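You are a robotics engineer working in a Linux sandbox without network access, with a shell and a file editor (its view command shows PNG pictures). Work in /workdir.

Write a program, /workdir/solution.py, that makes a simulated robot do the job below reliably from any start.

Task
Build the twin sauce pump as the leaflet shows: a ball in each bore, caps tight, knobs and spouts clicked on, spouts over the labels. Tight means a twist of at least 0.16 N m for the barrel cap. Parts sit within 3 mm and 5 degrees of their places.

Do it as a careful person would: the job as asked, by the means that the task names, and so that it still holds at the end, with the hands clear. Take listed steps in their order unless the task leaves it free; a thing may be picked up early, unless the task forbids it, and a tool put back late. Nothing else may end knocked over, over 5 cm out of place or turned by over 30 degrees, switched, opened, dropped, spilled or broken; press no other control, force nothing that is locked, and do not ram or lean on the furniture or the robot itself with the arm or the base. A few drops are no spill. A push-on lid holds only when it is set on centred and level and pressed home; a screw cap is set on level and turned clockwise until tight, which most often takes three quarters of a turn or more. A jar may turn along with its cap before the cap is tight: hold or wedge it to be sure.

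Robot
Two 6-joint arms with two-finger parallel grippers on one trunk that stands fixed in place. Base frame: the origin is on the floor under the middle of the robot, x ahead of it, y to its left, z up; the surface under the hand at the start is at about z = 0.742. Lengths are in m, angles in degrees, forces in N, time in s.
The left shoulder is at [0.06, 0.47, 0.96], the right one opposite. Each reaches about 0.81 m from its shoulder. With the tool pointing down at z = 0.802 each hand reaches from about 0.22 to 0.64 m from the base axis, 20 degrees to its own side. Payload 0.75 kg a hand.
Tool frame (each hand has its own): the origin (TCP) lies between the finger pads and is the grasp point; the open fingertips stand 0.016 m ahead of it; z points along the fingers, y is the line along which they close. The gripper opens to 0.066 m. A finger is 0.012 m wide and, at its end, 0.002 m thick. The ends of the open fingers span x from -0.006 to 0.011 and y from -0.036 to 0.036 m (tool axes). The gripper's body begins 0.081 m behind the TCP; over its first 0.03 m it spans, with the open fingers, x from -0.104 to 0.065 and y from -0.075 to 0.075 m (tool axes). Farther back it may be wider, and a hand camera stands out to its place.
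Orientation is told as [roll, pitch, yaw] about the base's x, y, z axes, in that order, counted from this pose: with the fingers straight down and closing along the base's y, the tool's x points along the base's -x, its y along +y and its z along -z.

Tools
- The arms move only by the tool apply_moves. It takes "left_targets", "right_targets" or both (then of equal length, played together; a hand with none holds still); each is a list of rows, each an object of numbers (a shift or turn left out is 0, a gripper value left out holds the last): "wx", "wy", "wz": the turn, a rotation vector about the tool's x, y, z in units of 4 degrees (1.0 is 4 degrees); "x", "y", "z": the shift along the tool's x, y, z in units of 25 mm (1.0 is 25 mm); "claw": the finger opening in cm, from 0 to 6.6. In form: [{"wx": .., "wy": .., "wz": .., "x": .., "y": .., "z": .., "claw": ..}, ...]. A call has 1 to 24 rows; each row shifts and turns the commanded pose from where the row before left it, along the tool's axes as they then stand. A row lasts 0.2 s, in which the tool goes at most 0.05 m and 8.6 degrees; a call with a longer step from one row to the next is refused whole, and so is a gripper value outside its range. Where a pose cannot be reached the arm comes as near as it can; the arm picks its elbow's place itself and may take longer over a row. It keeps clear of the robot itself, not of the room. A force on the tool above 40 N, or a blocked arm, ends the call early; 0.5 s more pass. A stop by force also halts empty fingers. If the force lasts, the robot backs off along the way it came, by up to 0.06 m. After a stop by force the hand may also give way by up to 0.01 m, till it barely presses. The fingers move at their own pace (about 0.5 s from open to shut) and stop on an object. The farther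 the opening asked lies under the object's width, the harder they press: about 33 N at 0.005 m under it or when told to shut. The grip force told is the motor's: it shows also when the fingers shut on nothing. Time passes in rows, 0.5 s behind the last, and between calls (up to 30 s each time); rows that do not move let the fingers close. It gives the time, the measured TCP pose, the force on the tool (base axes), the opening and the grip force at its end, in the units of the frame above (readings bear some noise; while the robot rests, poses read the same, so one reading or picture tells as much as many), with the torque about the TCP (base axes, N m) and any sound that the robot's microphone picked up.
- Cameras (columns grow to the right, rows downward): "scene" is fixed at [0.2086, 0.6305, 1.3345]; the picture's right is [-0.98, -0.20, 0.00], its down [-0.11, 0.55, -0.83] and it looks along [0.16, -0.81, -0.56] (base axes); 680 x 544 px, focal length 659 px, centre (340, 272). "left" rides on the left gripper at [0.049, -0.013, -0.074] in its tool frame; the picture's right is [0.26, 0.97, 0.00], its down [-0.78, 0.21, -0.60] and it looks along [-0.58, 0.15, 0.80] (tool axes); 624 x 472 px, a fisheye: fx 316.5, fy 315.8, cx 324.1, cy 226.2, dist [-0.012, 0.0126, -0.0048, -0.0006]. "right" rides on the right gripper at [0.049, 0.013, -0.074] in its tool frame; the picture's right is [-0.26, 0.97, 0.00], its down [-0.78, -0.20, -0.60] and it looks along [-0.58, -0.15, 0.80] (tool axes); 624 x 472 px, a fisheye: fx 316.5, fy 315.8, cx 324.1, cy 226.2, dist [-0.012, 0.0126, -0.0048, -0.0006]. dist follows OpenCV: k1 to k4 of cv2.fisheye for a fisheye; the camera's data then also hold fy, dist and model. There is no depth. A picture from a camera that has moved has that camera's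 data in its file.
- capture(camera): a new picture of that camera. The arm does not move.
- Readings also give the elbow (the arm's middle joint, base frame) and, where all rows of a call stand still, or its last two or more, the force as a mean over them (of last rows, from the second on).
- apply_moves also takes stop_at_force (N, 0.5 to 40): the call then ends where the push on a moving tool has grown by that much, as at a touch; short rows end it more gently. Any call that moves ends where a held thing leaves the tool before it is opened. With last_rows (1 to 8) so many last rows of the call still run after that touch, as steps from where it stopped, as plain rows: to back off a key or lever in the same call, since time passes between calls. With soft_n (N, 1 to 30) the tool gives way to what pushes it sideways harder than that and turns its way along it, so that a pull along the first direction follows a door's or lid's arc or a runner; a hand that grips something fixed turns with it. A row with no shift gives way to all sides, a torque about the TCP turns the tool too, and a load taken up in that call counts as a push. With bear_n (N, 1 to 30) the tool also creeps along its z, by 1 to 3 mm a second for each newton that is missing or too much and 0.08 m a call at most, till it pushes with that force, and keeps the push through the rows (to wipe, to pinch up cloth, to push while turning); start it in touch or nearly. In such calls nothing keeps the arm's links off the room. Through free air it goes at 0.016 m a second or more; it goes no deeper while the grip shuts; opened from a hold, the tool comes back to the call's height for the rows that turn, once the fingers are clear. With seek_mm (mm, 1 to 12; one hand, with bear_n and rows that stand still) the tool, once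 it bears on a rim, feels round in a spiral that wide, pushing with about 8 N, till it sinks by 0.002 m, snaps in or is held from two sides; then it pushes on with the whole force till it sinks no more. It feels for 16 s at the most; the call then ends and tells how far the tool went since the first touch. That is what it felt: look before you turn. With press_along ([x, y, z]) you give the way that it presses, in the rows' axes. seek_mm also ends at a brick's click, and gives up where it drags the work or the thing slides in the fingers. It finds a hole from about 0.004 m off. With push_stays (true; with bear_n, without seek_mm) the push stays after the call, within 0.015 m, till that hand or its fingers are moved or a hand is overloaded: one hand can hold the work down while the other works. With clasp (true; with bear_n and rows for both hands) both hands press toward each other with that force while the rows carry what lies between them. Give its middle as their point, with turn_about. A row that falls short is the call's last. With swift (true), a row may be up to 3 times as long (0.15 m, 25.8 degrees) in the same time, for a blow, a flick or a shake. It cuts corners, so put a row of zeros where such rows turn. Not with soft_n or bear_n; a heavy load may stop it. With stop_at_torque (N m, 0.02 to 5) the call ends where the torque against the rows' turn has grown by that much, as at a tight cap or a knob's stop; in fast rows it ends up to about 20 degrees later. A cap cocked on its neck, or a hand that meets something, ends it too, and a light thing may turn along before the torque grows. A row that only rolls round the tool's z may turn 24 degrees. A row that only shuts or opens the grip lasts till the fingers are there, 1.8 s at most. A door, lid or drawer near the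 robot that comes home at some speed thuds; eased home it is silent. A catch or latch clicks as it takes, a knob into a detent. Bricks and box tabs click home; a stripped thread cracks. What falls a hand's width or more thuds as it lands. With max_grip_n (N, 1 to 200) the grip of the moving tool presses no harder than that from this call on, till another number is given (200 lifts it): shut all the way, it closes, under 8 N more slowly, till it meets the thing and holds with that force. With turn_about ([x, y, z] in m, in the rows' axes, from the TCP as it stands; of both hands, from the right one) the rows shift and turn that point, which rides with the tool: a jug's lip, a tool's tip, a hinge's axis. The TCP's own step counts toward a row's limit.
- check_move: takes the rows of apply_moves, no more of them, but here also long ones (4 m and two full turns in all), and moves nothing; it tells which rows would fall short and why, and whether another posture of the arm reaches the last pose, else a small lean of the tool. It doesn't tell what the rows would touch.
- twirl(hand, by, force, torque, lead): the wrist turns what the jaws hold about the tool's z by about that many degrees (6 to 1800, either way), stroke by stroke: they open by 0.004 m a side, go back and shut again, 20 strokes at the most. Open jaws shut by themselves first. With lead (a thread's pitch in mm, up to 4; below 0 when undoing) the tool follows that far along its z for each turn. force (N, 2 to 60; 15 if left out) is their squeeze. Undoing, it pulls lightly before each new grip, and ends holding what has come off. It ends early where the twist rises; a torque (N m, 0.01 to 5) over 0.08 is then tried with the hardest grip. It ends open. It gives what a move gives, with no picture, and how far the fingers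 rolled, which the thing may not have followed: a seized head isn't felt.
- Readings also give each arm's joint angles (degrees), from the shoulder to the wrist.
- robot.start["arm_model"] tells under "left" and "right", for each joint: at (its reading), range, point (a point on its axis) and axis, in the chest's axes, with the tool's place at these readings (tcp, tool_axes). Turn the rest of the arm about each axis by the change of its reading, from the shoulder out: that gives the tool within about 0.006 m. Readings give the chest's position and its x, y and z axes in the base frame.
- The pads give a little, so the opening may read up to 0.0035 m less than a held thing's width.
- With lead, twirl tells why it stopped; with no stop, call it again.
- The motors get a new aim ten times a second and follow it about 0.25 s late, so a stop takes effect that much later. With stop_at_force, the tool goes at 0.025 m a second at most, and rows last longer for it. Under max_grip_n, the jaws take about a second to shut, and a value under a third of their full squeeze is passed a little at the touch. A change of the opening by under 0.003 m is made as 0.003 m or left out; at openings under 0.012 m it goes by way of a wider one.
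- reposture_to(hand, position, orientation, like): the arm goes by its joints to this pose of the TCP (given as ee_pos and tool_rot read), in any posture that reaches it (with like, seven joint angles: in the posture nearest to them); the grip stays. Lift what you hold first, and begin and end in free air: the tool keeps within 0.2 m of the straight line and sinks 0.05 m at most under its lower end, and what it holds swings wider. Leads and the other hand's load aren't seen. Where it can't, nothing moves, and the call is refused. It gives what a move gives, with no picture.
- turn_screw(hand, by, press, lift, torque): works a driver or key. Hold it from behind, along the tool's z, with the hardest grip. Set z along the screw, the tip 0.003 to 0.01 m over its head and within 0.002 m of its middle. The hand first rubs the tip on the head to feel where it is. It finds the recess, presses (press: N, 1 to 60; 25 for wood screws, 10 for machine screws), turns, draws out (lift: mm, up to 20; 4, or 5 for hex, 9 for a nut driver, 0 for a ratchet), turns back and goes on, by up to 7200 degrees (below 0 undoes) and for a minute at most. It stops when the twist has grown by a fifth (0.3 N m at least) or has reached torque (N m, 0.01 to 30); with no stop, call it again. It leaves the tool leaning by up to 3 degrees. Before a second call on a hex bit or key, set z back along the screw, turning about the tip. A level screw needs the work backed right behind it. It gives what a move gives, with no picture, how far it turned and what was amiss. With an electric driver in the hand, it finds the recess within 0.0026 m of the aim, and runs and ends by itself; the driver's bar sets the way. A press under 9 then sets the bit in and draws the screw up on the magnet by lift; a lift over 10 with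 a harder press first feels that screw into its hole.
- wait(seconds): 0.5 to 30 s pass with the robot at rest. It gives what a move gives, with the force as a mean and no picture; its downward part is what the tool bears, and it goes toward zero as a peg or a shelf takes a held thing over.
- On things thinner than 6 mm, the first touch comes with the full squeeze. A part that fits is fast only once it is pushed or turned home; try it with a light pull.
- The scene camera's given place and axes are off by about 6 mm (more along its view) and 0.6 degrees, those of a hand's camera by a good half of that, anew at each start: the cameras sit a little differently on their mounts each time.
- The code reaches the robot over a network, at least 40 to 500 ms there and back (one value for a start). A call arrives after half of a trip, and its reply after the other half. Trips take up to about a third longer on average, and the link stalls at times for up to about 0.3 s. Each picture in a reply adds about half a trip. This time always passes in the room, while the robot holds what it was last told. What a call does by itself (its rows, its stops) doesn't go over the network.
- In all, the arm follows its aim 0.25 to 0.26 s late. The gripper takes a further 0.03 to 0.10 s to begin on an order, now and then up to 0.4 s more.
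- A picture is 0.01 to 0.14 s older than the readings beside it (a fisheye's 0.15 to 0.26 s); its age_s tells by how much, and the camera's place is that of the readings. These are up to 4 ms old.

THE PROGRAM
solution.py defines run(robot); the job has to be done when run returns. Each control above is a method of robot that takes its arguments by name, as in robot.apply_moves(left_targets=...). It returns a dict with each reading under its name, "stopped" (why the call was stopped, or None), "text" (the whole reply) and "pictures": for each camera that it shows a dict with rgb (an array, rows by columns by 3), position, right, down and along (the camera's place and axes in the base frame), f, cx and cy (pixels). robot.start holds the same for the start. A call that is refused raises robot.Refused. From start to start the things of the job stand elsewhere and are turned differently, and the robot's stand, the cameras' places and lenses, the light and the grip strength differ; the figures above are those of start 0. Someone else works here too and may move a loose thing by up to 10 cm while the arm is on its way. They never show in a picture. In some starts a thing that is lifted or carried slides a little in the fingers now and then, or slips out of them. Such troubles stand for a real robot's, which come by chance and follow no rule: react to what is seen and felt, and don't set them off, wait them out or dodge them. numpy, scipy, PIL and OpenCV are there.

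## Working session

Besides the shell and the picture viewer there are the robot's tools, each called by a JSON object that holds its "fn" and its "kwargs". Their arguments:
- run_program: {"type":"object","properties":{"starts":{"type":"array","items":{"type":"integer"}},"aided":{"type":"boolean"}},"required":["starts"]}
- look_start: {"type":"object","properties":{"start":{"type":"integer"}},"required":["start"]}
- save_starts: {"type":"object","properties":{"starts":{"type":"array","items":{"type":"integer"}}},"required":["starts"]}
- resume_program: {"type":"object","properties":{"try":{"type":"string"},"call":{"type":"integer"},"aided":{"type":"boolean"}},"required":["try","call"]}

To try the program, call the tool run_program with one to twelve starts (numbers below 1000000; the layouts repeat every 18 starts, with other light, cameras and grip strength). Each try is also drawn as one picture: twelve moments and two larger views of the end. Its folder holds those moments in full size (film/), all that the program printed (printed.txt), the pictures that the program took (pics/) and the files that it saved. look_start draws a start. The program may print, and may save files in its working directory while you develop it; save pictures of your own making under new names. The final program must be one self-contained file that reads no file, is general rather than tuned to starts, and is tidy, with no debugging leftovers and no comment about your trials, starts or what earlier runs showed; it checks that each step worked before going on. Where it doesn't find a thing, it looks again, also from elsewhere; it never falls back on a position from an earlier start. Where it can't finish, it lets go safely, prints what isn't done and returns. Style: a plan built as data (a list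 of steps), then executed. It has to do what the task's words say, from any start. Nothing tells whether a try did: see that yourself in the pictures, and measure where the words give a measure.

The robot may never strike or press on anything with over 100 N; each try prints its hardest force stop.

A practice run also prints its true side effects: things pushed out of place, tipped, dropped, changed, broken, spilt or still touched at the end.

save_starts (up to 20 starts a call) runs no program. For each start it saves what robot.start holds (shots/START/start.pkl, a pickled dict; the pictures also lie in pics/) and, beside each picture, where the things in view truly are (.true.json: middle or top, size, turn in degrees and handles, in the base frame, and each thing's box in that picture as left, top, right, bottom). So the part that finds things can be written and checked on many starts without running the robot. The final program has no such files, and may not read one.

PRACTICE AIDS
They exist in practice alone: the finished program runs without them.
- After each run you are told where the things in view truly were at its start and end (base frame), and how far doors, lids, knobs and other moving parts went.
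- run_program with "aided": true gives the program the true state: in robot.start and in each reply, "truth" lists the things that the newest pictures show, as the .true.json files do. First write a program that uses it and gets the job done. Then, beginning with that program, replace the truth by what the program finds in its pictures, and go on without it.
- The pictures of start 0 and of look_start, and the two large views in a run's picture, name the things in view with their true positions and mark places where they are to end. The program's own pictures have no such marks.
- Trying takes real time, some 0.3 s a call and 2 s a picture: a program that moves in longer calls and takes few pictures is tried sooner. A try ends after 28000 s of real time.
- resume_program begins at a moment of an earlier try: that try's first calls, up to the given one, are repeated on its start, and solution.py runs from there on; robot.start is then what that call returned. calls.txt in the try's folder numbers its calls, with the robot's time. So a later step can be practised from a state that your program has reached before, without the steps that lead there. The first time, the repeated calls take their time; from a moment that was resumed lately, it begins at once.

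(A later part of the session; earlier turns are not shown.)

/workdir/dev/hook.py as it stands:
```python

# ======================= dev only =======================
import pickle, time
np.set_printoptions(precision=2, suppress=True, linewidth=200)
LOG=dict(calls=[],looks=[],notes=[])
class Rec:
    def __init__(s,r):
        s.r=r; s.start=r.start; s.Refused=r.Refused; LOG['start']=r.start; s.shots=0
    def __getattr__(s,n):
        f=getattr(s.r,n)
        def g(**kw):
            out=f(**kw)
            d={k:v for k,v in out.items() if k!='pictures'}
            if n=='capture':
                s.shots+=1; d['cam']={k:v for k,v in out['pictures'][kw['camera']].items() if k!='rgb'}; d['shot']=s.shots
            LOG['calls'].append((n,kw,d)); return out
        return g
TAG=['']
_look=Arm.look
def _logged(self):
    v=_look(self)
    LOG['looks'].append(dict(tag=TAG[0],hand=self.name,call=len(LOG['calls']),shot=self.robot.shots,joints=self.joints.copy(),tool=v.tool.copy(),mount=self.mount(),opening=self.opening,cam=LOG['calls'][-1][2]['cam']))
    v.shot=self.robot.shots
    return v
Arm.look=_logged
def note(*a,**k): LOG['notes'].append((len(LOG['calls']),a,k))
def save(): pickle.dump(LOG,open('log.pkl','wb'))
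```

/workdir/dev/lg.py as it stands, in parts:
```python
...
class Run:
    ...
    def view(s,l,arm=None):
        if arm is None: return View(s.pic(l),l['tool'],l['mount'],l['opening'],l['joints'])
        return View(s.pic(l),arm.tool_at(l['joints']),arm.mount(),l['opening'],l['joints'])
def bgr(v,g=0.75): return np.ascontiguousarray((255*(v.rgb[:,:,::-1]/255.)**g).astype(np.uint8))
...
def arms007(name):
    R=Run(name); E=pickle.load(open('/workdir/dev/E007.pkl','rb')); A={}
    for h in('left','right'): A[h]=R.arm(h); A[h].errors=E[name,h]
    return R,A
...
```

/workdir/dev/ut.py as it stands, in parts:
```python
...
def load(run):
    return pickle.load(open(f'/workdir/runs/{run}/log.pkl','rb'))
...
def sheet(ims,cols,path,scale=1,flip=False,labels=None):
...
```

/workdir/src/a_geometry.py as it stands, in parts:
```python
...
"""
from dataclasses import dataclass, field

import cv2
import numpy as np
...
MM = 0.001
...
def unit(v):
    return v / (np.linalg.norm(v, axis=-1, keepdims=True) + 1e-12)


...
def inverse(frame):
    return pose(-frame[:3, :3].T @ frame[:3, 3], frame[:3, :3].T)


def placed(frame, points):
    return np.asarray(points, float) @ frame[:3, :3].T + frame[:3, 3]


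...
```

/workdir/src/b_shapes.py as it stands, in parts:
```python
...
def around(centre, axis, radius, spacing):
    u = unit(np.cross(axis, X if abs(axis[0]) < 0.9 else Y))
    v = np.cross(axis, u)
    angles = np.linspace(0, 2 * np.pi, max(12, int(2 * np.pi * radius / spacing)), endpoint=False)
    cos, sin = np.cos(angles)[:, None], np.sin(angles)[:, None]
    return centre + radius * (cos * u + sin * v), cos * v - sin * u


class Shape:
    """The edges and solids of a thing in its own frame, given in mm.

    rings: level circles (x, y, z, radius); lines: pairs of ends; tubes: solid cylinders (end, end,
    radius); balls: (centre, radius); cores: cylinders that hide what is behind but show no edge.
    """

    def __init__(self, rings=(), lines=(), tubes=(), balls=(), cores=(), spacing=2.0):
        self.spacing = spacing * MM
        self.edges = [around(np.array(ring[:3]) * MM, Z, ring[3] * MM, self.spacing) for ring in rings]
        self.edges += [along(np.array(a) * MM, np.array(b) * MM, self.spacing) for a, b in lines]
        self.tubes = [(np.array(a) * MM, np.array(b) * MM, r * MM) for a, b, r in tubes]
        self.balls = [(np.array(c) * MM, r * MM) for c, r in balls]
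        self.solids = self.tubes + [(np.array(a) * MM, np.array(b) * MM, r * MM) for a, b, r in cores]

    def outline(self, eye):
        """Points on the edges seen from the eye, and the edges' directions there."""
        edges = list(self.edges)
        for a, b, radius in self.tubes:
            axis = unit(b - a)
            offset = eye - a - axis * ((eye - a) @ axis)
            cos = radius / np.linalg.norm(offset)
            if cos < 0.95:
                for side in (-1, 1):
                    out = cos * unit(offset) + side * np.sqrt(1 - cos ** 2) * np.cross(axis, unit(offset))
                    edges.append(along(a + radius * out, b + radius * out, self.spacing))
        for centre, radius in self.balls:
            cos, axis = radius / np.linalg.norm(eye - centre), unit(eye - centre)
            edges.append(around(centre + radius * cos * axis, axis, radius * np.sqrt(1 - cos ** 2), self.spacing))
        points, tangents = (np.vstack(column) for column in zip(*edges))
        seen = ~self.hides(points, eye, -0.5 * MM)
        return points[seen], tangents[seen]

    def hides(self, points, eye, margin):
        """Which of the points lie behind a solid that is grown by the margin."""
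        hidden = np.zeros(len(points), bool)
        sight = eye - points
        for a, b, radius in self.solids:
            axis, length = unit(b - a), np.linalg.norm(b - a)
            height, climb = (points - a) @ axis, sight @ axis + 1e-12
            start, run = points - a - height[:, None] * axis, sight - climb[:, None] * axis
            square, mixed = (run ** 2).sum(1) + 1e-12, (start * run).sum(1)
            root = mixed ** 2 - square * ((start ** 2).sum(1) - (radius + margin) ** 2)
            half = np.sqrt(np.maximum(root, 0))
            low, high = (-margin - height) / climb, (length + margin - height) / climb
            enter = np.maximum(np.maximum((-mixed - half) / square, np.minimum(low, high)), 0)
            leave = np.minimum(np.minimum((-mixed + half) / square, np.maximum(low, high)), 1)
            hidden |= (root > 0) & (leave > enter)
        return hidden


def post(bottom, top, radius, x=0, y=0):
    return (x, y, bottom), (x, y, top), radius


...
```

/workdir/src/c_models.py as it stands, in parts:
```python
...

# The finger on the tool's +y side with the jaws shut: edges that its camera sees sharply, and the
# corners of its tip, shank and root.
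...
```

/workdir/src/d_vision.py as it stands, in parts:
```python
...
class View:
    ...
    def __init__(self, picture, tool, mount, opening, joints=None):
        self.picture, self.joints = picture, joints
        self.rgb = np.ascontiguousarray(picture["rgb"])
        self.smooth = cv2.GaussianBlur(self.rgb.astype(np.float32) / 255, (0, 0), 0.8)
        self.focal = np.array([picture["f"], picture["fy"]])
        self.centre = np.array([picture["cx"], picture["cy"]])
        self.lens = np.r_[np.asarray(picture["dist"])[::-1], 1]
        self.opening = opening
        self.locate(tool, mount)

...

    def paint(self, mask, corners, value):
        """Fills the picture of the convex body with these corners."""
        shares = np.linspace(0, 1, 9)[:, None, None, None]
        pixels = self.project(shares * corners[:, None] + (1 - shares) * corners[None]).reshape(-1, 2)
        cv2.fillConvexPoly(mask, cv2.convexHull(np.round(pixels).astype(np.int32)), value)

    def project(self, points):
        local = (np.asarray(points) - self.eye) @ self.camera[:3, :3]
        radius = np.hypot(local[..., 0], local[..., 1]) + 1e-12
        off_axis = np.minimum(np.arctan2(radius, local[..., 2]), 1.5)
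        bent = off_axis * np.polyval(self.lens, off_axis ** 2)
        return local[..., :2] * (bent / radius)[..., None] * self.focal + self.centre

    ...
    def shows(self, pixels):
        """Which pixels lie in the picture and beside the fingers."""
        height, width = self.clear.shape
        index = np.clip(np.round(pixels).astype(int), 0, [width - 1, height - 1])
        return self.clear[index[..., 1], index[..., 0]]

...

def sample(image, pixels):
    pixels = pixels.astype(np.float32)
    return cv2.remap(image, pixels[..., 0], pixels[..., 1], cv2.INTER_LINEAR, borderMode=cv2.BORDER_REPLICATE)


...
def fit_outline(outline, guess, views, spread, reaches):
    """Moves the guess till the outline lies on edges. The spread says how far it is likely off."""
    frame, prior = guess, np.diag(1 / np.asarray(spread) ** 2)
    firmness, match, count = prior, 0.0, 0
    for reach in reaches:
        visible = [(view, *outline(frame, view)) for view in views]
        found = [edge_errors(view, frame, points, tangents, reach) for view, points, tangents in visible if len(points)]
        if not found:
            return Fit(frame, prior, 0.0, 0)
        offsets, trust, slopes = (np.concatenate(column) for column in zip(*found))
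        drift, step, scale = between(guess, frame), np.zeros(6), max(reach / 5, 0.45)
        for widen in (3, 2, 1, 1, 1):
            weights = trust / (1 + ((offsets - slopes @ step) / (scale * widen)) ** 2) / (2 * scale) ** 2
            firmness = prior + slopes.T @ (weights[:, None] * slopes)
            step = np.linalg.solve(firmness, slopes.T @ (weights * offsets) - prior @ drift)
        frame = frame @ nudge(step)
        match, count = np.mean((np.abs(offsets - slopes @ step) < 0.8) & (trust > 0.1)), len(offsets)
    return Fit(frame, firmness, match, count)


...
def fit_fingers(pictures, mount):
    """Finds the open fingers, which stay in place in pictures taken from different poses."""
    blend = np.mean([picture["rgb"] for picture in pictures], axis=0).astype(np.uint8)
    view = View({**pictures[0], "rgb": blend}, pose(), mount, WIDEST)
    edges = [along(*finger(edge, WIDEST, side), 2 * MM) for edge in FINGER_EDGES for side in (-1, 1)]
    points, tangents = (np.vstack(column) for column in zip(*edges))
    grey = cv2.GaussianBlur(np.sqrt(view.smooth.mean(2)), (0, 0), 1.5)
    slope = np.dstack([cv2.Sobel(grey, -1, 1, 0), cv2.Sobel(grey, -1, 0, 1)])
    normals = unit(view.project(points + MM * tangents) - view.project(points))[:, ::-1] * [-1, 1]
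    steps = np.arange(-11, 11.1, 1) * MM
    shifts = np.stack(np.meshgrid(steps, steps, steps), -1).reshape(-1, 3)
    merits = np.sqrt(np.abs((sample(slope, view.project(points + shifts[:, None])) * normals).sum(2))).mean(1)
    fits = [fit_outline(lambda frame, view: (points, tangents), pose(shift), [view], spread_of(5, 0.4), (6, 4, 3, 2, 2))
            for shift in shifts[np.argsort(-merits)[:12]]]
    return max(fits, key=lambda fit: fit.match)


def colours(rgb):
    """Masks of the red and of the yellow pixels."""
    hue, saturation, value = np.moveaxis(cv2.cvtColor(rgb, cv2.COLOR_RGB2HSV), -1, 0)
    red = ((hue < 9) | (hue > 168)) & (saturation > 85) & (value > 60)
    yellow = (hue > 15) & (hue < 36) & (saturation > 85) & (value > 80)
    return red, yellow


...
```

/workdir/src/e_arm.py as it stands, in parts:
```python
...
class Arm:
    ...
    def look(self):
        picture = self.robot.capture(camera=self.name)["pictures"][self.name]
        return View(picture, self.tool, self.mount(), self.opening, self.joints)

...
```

View /workdir/tmp/b.png

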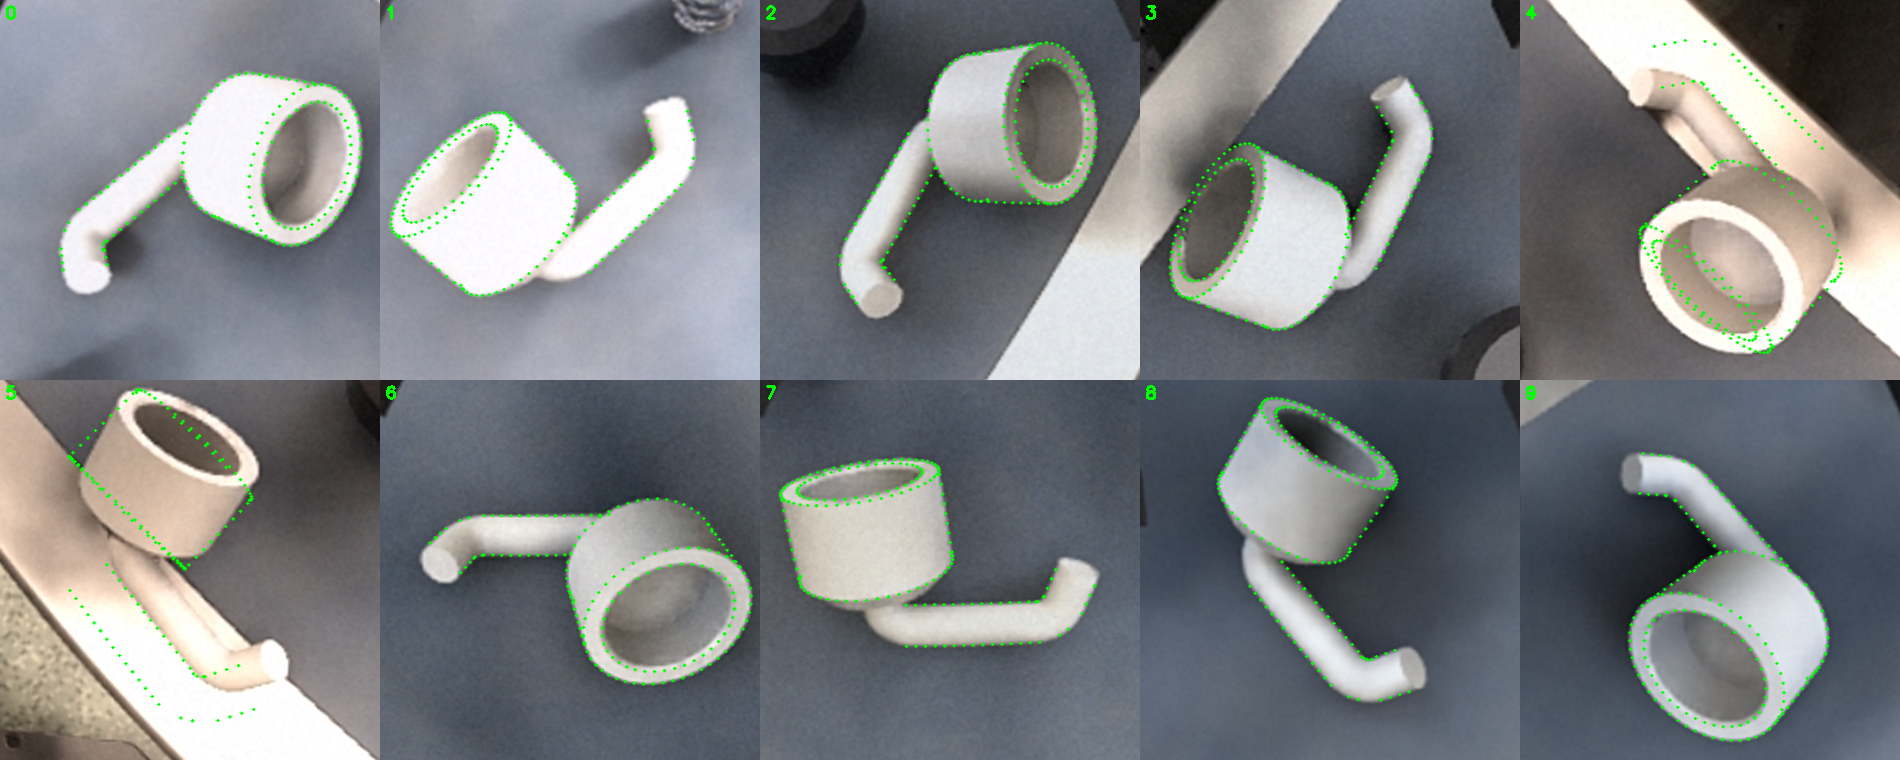

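```bash
cd /workdir
python3 - <<'E'
p='/workdir/src/b_shapes.py'; s=open(p).read()
s=s.replace('''    rings: level circles (x, y, z, radius); lines: pairs of ends; tubes: solid cylinders (end, end,
    radius); balls: (centre, radius); cores: cylinders that hide what is behind but show no edge.
''','''    rings: level circles (x, y, z, radius); lines: pairs of ends; tubes: solid cylinders (end, end,
    radius); cores: cylinders that hide what is behind them but show no edge.
''')
s=s.replace("tubes=(), balls=(), cores=()","tubes=(), cores=()")
s=s.replace("        self.balls = [(np.array(c) * MM, r * MM) for c, r in balls]\n","")
a=s.index("        for centre, radius in self.balls:"); b=s.index("        points, tangents = (np.vstack(column) for column in zip(*edges))")
s=s[:a]+s[b:]
s=s.replace('''for a, b, r in cores]
''','''for a, b, r in cores]
        self.skin = np.vstack([around(centre, unit(b - a), radius, 8 * MM)[0] for a, b, radius in self.solids
                               for centre in np.linspace(a, b, int(np.linalg.norm(b - a) / 0.015) + 2)])
        self.middle = (self.skin.min(0) + self.skin.max(0)) / 2
        self.span = np.linalg.norm(self.skin - self.middle, axis=1).max()
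''')
s=s.replace('''    def hides(self''','''    def patches(self, eye):
        """Points that are seen on the thing, and points that are seen just beside it."""
        sight = unit(self.middle - eye)
        u = unit(np.cross(sight, [0.6, 0.8, 0]))
        ticks = np.linspace(-1, 1, 19) * (self.span + 5 * MM)
        points = self.middle + (ticks[:, None, None] * u + ticks[:, None] * np.cross(sight, u)).reshape(-1, 3)
        behind = eye + 2 * (points - eye)
        on, fringe, near = (self.hides(behind, eye, margin * MM) for margin in (-0.5, 1, 5))
        return points[on], points[near & ~fringe]

    def posts(self, frame):
        """Upright cylinders (x, y, radius, top) that cover the thing."""
        posts = []
        for a, b, radius in self.solids:
            a, b = placed(frame, [a, b])
            slant = np.hypot(*(b - a)[:2])
            rise = radius * slant / np.linalg.norm(b - a)
            centres = np.linspace(a, b, int(slant / radius) + 2) if slant > 2 * MM else [max(a, b, key=lambda c: c[2])]
            posts += [(*centre[:2], radius, centre[2] + rise) for centre in centres]
        return posts

    def hides(self''')
open(p,'w').write(s)

p='/workdir/src/c_models.py'; s=open(p).read()
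s=s.replace('''# The finger on''','''
@dataclass(frozen=True, eq=False)
class Kind:
    """A kind of part. Its frame has the origin under its middle and z up, as it is built in."""
    name: str
    look: str           # what tells it from the table: red, yellow, light, dark or shiny
    shape: Shape
    width: float        # between the jaws
    height: float
    grip: float         # where the fingertips hold it, above its foot
    squeeze: float      # N


def kind(name, look, shape, width, height, grip, squeeze):
    return Kind(name, look, shape, width * MM, height * MM, grip * MM, squeeze)


CAP_SHAPE = Shape([(0, 0, 17, 21.8), (0, 0, 0, 22.9), (0, 0, 17, 5.5)], tubes=[post(0, 14, 22.9)], cores=[post(14, 17, 21.8)])
COLLAR_SHAPE = Shape([(0, 0, 11.5, 12.3), (0, 0, 0.3, 12.3), (0, 0, 12, 5.2)], tubes=[post(0, 11.8, 12.3)], spacing=1.5)
KNOB_SHAPE = Shape([(0, 0, 25, 12.95), (0, 0, 20.9, 16.85), (0, 0, 9.5, 16.85)], tubes=[post(9.5, 20.9, 16.85)],
                   cores=[post(20.9, 25, 12.95), post(0, 9.5, 9)])
SPOUT_SHAPE = Shape([(0, 0, 0, 16), (0, 0, 0, 12.7), (0, 0, 19.1, 16)],
                    tubes=[post(0, 19.1, 16), ((-3, 0, 33.5), (-33, 0, 37.3), 4.5), ((-36.9, 0, 35.1), (-41.3, 0, 27), 4.5)],
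                    cores=[post(19.1, 23, 11), post(23, 33, 4.5), ((-33, 0, 37.3), (-36.9, 0, 35.1), 4.5)])
PLUNGER_SHAPE = Shape([(0, 0, 16, 12.5), (0, 0, 112, 4), (0, 0, 122, 2.2)],
                      tubes=[post(0, 16, 12.5), post(16, 112, 4), post(112, 121, 3)])

# Of a ball, only the side that mirrors the room stands out; the rest mirrors the mat.
BALL = kind("ball", "shiny", Shape([(0, 0, 10.3, 5.8)], cores=[post(6.8, 13.8, 5.8)]), 15, 15, 4, 12)
SPOUT = kind("spout", "light", SPOUT_SHAPE, 32, 43, 8, 33)
PLUNGER = kind("plunger", "light", PLUNGER_SHAPE, 8, 122, 96, 33)
CAPS = {colour: kind(f"{colour} cap", colour, CAP_SHAPE, 46, 17, 6, 33) for colour in ("red", "yellow")}
SPRING = kind("spring", "shiny", Shape([(0, 0, 36, 9)], tubes=[post(0, 36, 9)]), 18, 36, 18, 12)
COLLARS = {colour: kind(f"{colour} collar", colour, COLLAR_SHAPE, 24.6, 12, 4, 20) for colour in ("red", "yellow")}
KNOB = kind("knob", "dark", KNOB_SHAPE, 33.7, 25, 12, 33)

# The finger on''')
open(p,'w').write(s)

p='/workdir/src/a_geometry.py'; s=open(p).read()
s=s.replace("from dataclasses import dataclass, field\n","from dataclasses import dataclass\nfrom functools import cached_property\n")
open(p,'w').write(s)

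p='/workdir/src/d_vision.py'; s=open(p).read()
s=s.replace('''        self.smooth = cv2.GaussianBlur(self.rgb.astype(np.float32) / 255, (0, 0), 0.8)
''','')
s=s.replace('''    def paint(self''','''    @cached_property
    def smooth(self):
        return blurred(self.rgb.astype(np.float32) / 255, 0.8)

    @cached_property
    def grain(self):
        """The edges as vectors at twice their angle, spread over about 1.5 mm."""
        across, down = (cv2.Sobel(np.sqrt(self.smooth + 0.02), -1, *order) / 8 for order in ((1, 0), (0, 1)))
        field = np.dstack([(across ** 2 - down ** 2).sum(2), (2 * across * down).sum(2)])
        field /= (across ** 2 + down ** 2).sum(2, keepdims=True) + 0.012 ** 2
        spread = np.clip(1.3 * MM * self.focal[0] / self.eye[2], 1, 3)
        return blurred(field, spread) * np.float32(np.hypot(1, spread / 2))

    @cached_property
    def looks(self):
        """For each look of a part, how much each pixel has it."""
        red, yellow = colours(self.rgb)
        grey = self.smooth.mean(2)
        small = cv2.resize(self.rgb, None, fx=0.25, fy=0.25, interpolation=cv2.INTER_AREA).mean(2).astype(np.uint8)
        reach = int(np.clip(0.012 * self.focal[0] / self.eye[2], 8, 30))
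        ground = cv2.resize(cv2.medianBlur(small, 2 * reach + 1), grey.shape[::-1]).astype(np.float32) / 255 + 0.02
        plain = ~(red | yellow)
        detail = np.abs(grey - cv2.medianBlur(grey, 5)) + 0.5 * np.abs(grey - blurred(grey, 1.5))
        looks = {"red": red, "yellow": yellow, "light": plain * np.clip((grey / ground - 1.1) / 0.4, 0, 1),
                 "dark": plain * np.clip((0.95 - grey / ground) / 0.25, 0, 1),
                 "shiny": np.clip((blurred(detail, 1.2) / np.sqrt(ground) - 0.008) / 0.03, 0, 1)}
        return {name: blurred(look.astype(np.float32), 0.8) for name, look in looks.items()}

    def paint(self''')
s=s.replace('''def sample(image''','''def blurred(image, spread):
    return cv2.GaussianBlur(image, (0, 0), spread)


def sample(image''')
s=s.replace("grey = cv2.GaussianBlur(np.sqrt(view.smooth.mean(2)), (0, 0), 1.5)","grey = blurred(np.sqrt(view.smooth.mean(2)), 1.5)")
s=s.replace('''    frame, prior = guess, np.diag(1 / np.asarray(spread) ** 2)
''','''    steps = np.diag(spread) if np.ndim(spread) == 1 else spread
    frame, prior = guess, np.linalg.inv(steps @ steps.T)
''')
s+='''

def likeness(kind, frame, shifts, view):
    """How much the picture looks like the part at the pose, for each of the shifts; nan where it is hidden."""
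    eye = placed(inverse(frame), view.eye)
    middle = placed(frame, kind.shape.middle)
    offsets = (view.project(middle + shifts) - view.project(middle))[:, None]
    on, beside = (view.project(placed(frame, points)) + offsets for points in kind.shape.patches(eye))
    seen = view.shows(on)
    inside = (sample(view.looks[kind.look], on) * seen).sum(1) / (seen.sum(1) + 1e-9)
    open_beside = view.shows(beside)
    outside = (sample(view.looks[kind.look], beside) * open_beside).sum(1) / (open_beside.sum(1) + 1e-9)
    if kind.look == "shiny":
        merit = inside - outside
    else:
        points, tangents = kind.shape.outline(eye)
        pixels = view.project(placed(frame, points))
        u, v = unit(view.project(placed(frame, points + 1e-4 * tangents)) - pixels).T
        edges = (sample(view.grain, pixels + offsets) * np.c_[v ** 2 - u ** 2, -2 * u * v]).sum(2).mean(1)
        merit = np.sqrt(np.maximum(edges, 0) * np.maximum(inside - 0.6 * outside, 0))
    return np.where(seen.mean(1) > 0.7, merit, np.nan)
'''
open(p,'w').write(s)
E
python3 build.py && cd dev && cat > t22.py <<'E'
from lg import *
R,A=arms007('007_start9'); ims=[]
ls=[l for l in R.looks if l['tag']=='survey'][:1]+[l for l in R.looks if l['tag']=='survey'][-1:]+[l for l in R.looks if l['tag']=='valve ball'][-1:]
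for l in ls:
    v=R.view(l,A[l['hand']]); k=v.looks
    ims+=[bgr(v),(np.dstack([k['dark'],k['shiny'],k['light']])*255).astype(np.uint8),np.clip(np.dstack([128+v.grain[...,0]*127,128+v.grain[...,1]*127,np.linalg.norm(v.grain,axis=2)*255]),0,255).astype(np.uint8)]
ut.sheet(ims,3,'../tmp/a.png',flip=True)
E
python3 t22.py
```

```text
(no output)
```

View /workdir/tmp/a.png

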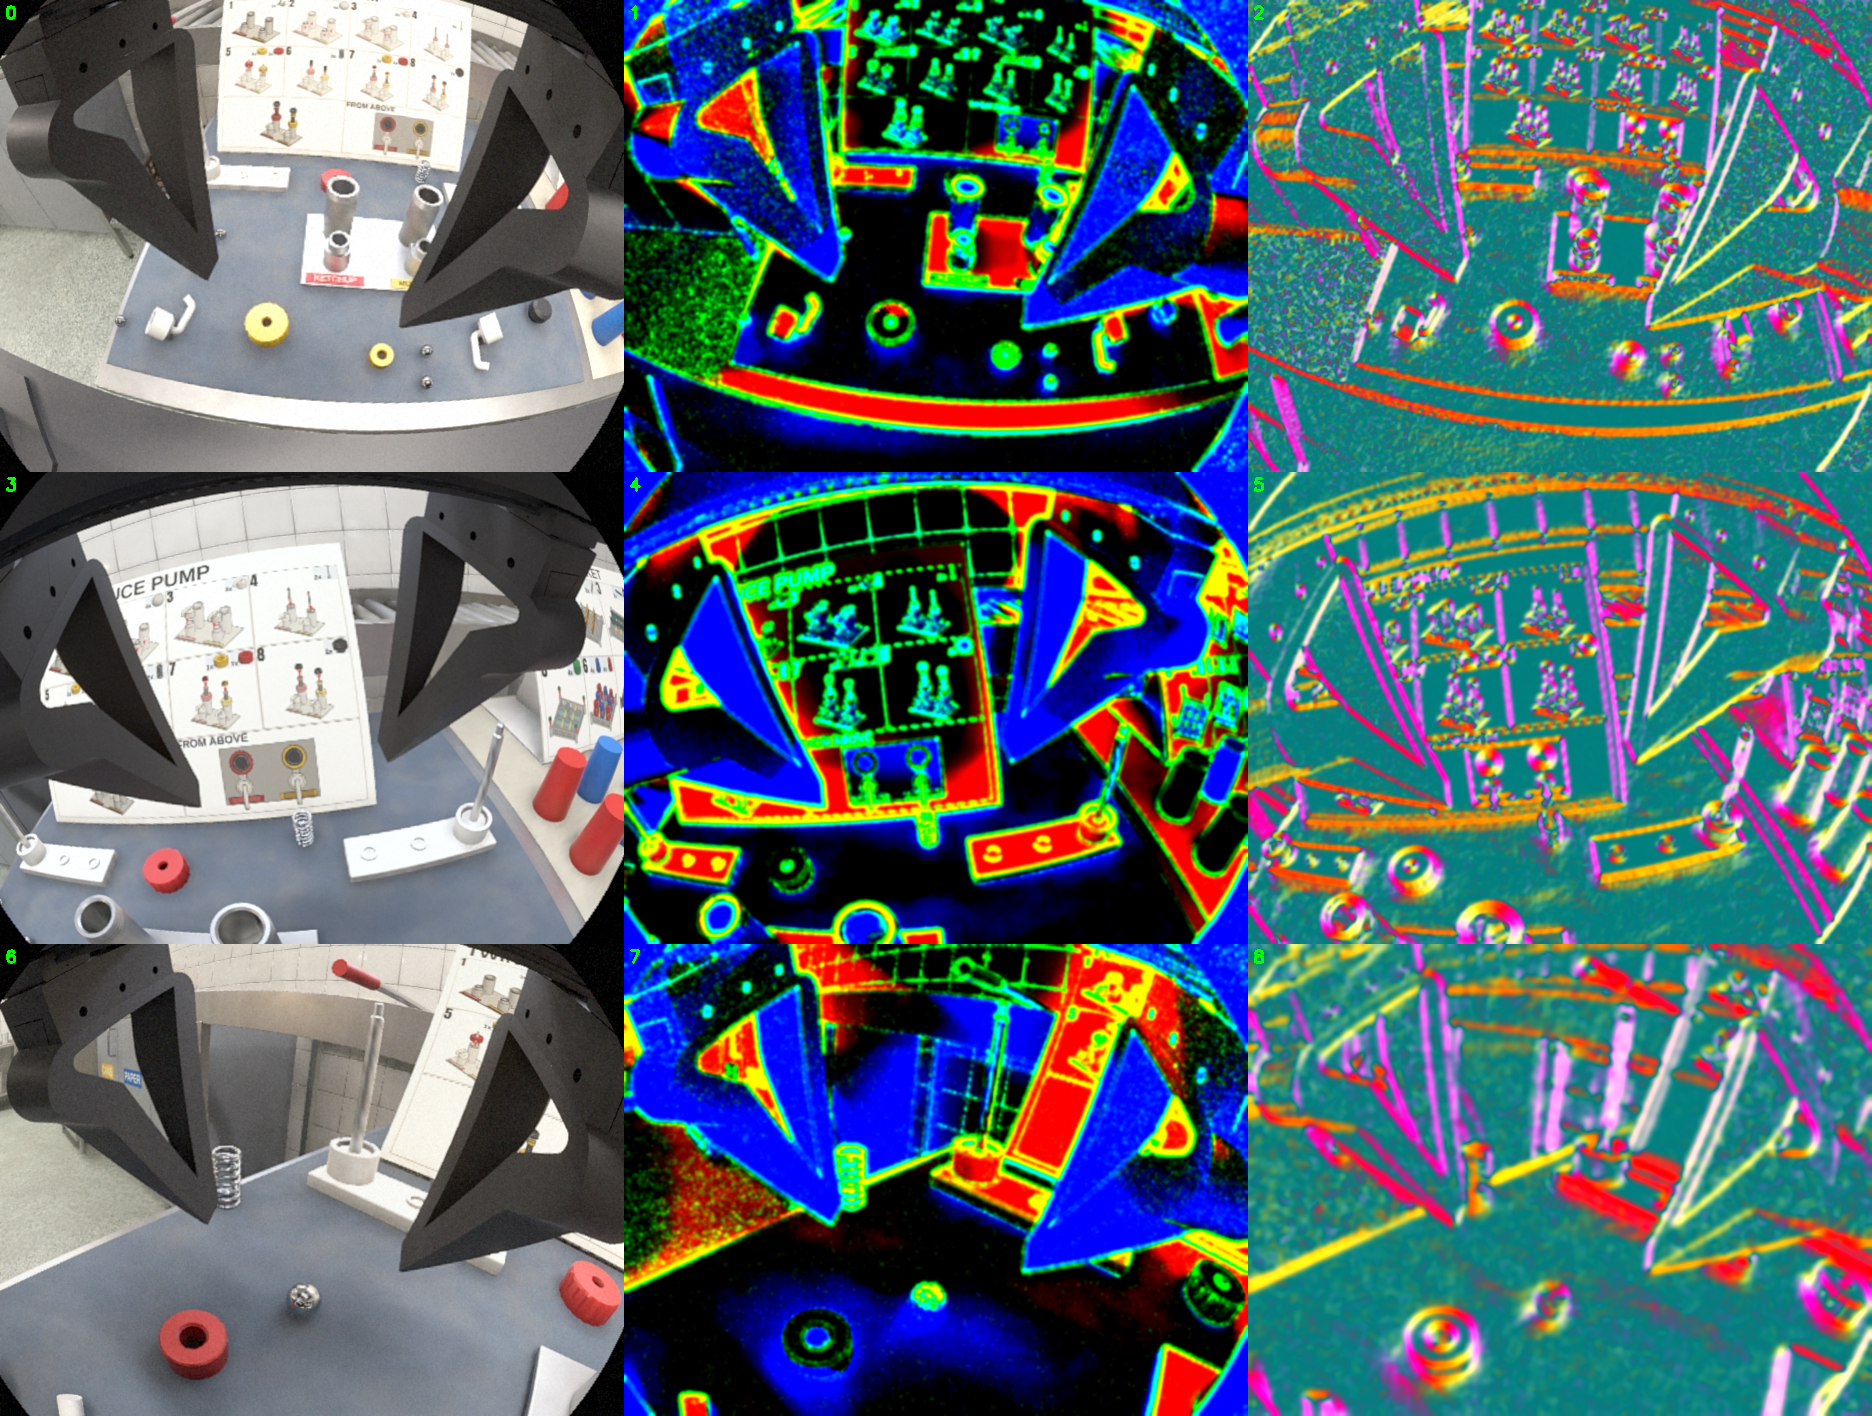

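```bash
cd /workdir/dev && cat >> lg.py <<'E'
def mosaic(vs,z=0,xr=(-0.3,0.32),yr=(-0.42,0.42),res=0.001,grid=0.05):
    xs=np.arange(xr[1],xr[0],-res); ys=np.arange(yr[1],yr[0],-res); P=np.stack(np.meshgrid(xs,ys,[z],indexing='ij'),-1)[:,:,0]
    best=np.zeros(P.shape[:2]); im=np.zeros(P.shape,np.uint8)
    for v in vs:
        px=v.project(P); d=np.linalg.norm(P-v.eye,axis=2); q=v.shows(px)*(v.eye[2]/d)**3/d
        c=cv2.remap(bgr(v),px[...,0].astype(np.float32),px[...,1].astype(np.float32),cv2.INTER_CUBIC); im[q>best]=c[q>best]; best=np.maximum(best,q)
    for x in np.arange(np.ceil(xr[0]/grid)*grid,xr[1],grid):
        for y in np.arange(np.ceil(yr[0]/grid)*grid,yr[1],grid): cv2.drawMarker(im,(int(round((yr[1]-y)/res)),int(round((xr[1]-x)/res))),(0,255,0),0,5)
        cv2.putText(im,'%d'%round(x*1000),(0,int((xr[1]-x)/res)),0,0.4,(0,255,0),1)
    for y in np.arange(np.ceil(yr[0]/grid)*grid,yr[1],grid): cv2.putText(im,'%d'%round(y*1000),(int((yr[1]-y)/res)-12,im.shape[0]-4),0,0.4,(0,255,0),1)
    return im
E
cat > t23.py <<'E'
from lg import *
ims=[]
for name in('007_start9','007_start5'):
    R,A=arms007(name); vs=[R.view(l,A[l['hand']]) for l in R.looks if l['tag'] in('survey','cal','lookout')]
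    ims.append(mosaic(vs,res=0.0009))
ut.sheet(ims,2,'../tmp/a.png')
E
python3 t23.py
```

```text
(no output)
```

View /workdir/tmp/a.png

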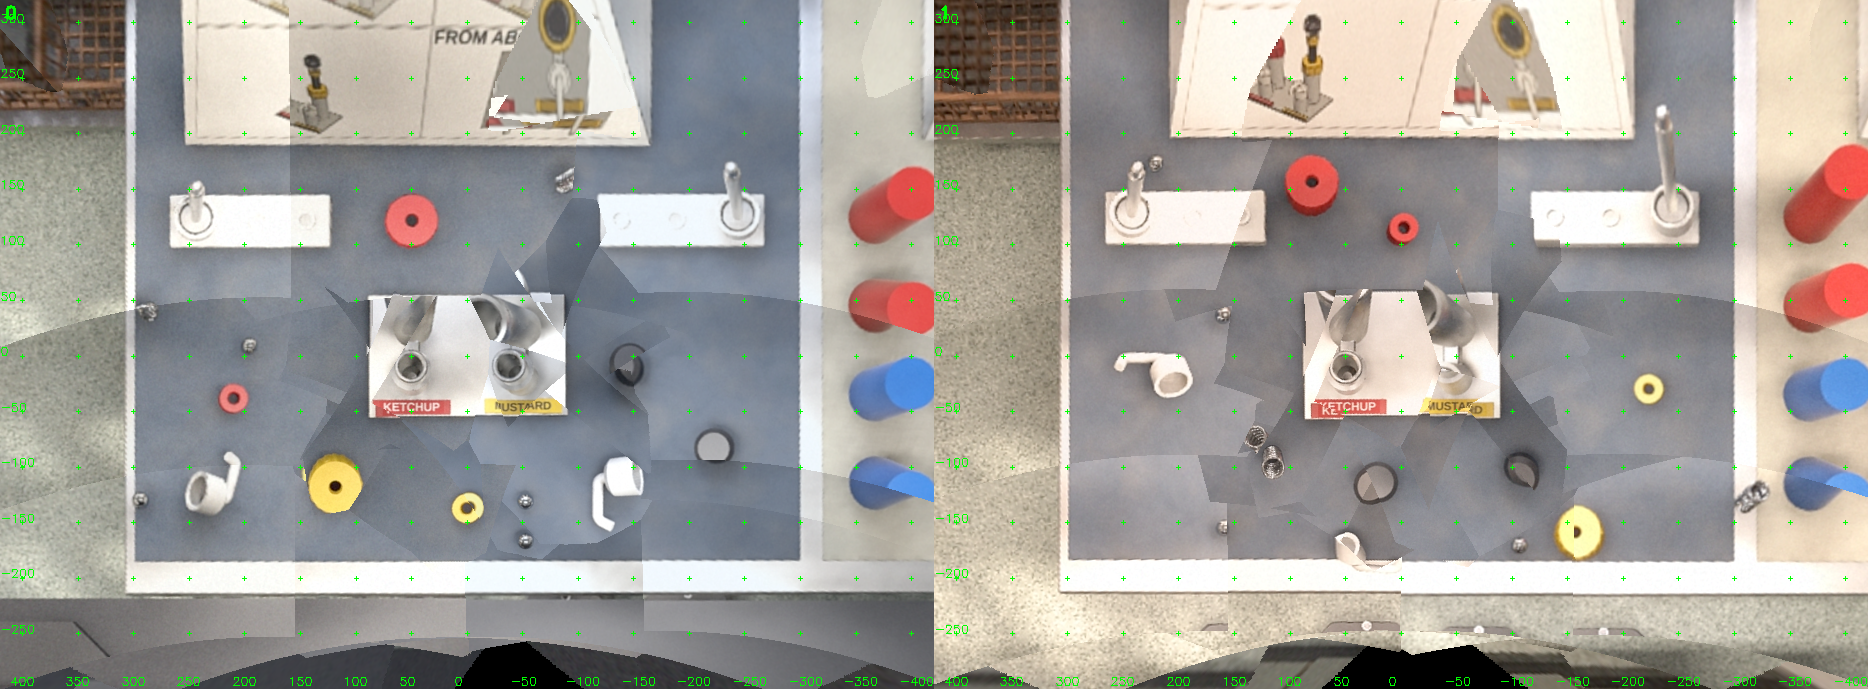

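```bash
cd /workdir/dev && cat > lay.py <<'E'
import json,glob,numpy as np,pickle
def layout(k):
    T={}
    for f in glob.glob(f'/workdir/shots/{k}/pics/*.true.json'):
        j=json.load(open(f)); j=j if isinstance(j,list) else j.get('things',j.get('truth'))
        for t in j: T[t['name'],tuple(t['centre'])]=t
    T=list(T.values()); pl=np.array([t['centre'] for t in T if t['name']=='plunger']); m=pl.mean(0)
    if len(pl)<2: m=pl[0]-[0,0.245*np.sign(pl[0][1]),0]
    O=np.array([m[0]-0.12,m[1],0.742]); return O,T
if __name__=='__main__':
    for k in range(18):
        O,T=layout(k); P=np.array([t['centre'] for t in T])-O
        d=np.linalg.norm(P[:,None,:2]-P[None,:,:2],axis=2)+np.eye(len(P)); r=np.array([max(t['size'][:2])/2 if t['name']!='spout' else 0.025 for t in T]); g=d-r-r[:,None]
        print(k,len(T),O[:2].round(2),'gap %d'%(g.min()*1000),' '.join('%s(%d,%d%s)'%(t['name'].split()[-1],p[0]*1000,p[1]*1000,' t%d'%t['tilt'] if t['tilt'] not in(0,129) else '') for t,p in zip(T,P) if t['name']!='plunger' and (p[0]>0.15 or p[0]<-0.175 or abs(p[1])>0.28 or t['tilt'] not in (0,129))))
E
python3 lay.py
```

```text
0 16 [ 0.45 -0.09] gap 15 ball(167,-87) spring(159,-177)
1 16 [0.4  0.01] gap 40 ball(32,298) collar(219,263) spring(158,-69) cap(210,-293)
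2 16 [0.4  0.06] gap 0 ball(-17,298) cap(204,255)
3 16 [0.35 0.01] gap 26 ball(180,-178 t101) ball(111,-291)
4 16 [ 0.4  -0.04] gap 40 collar(-191,-22 t6) ball(-37,-281) knob(185,-278)
5 16 [0.5  0.06] gap 25 ball(168,223) spring(-132,-311 t7) spout(-183,27 t135)
6 16 [0.45 0.06] gap 25 ball(32,296) knob(-76,-298)
7 16 [ 0.45 -0.09] gap 32 ball(167,15) spout(-186,116 t90) cap(235,-294)
8 16 [0.45 0.11] gap 28 ball(-199,40) spring(157,54)
9 16 [0.4  0.11] gap 20 ball(-132,293) spring(39,287) spring(155,-87)
10 16 [0.45 0.01] gap 24 ball(162,222) ball(-43,299) spring(-183,-91) ball(64,-287)
11 16 [0.45 0.01] gap 29 ball(156,-195) ball(177,-252) cap(44,-288)
12 16 [0.45 0.11] gap 27 ball(-197,-110) collar(84,-301 t9) knob(22,-304 t9)
13 16 [0.4  0.06] gap 17 spring(175,261) spring(185,-281) collar(35,-306 t6)
14 16 [0.4  0.06] gap 25 spout(266,227)
15 16 [0.45 0.11] gap 27 spring(-179,-77) collar(-46,-311) knob(-18,281)
16 16 [0.4  0.01] gap 30 spring(-145,-284) spout(-169,36 t100)
17 16 [0.45 0.01] gap 22 ball(-22,-124 t174)
```

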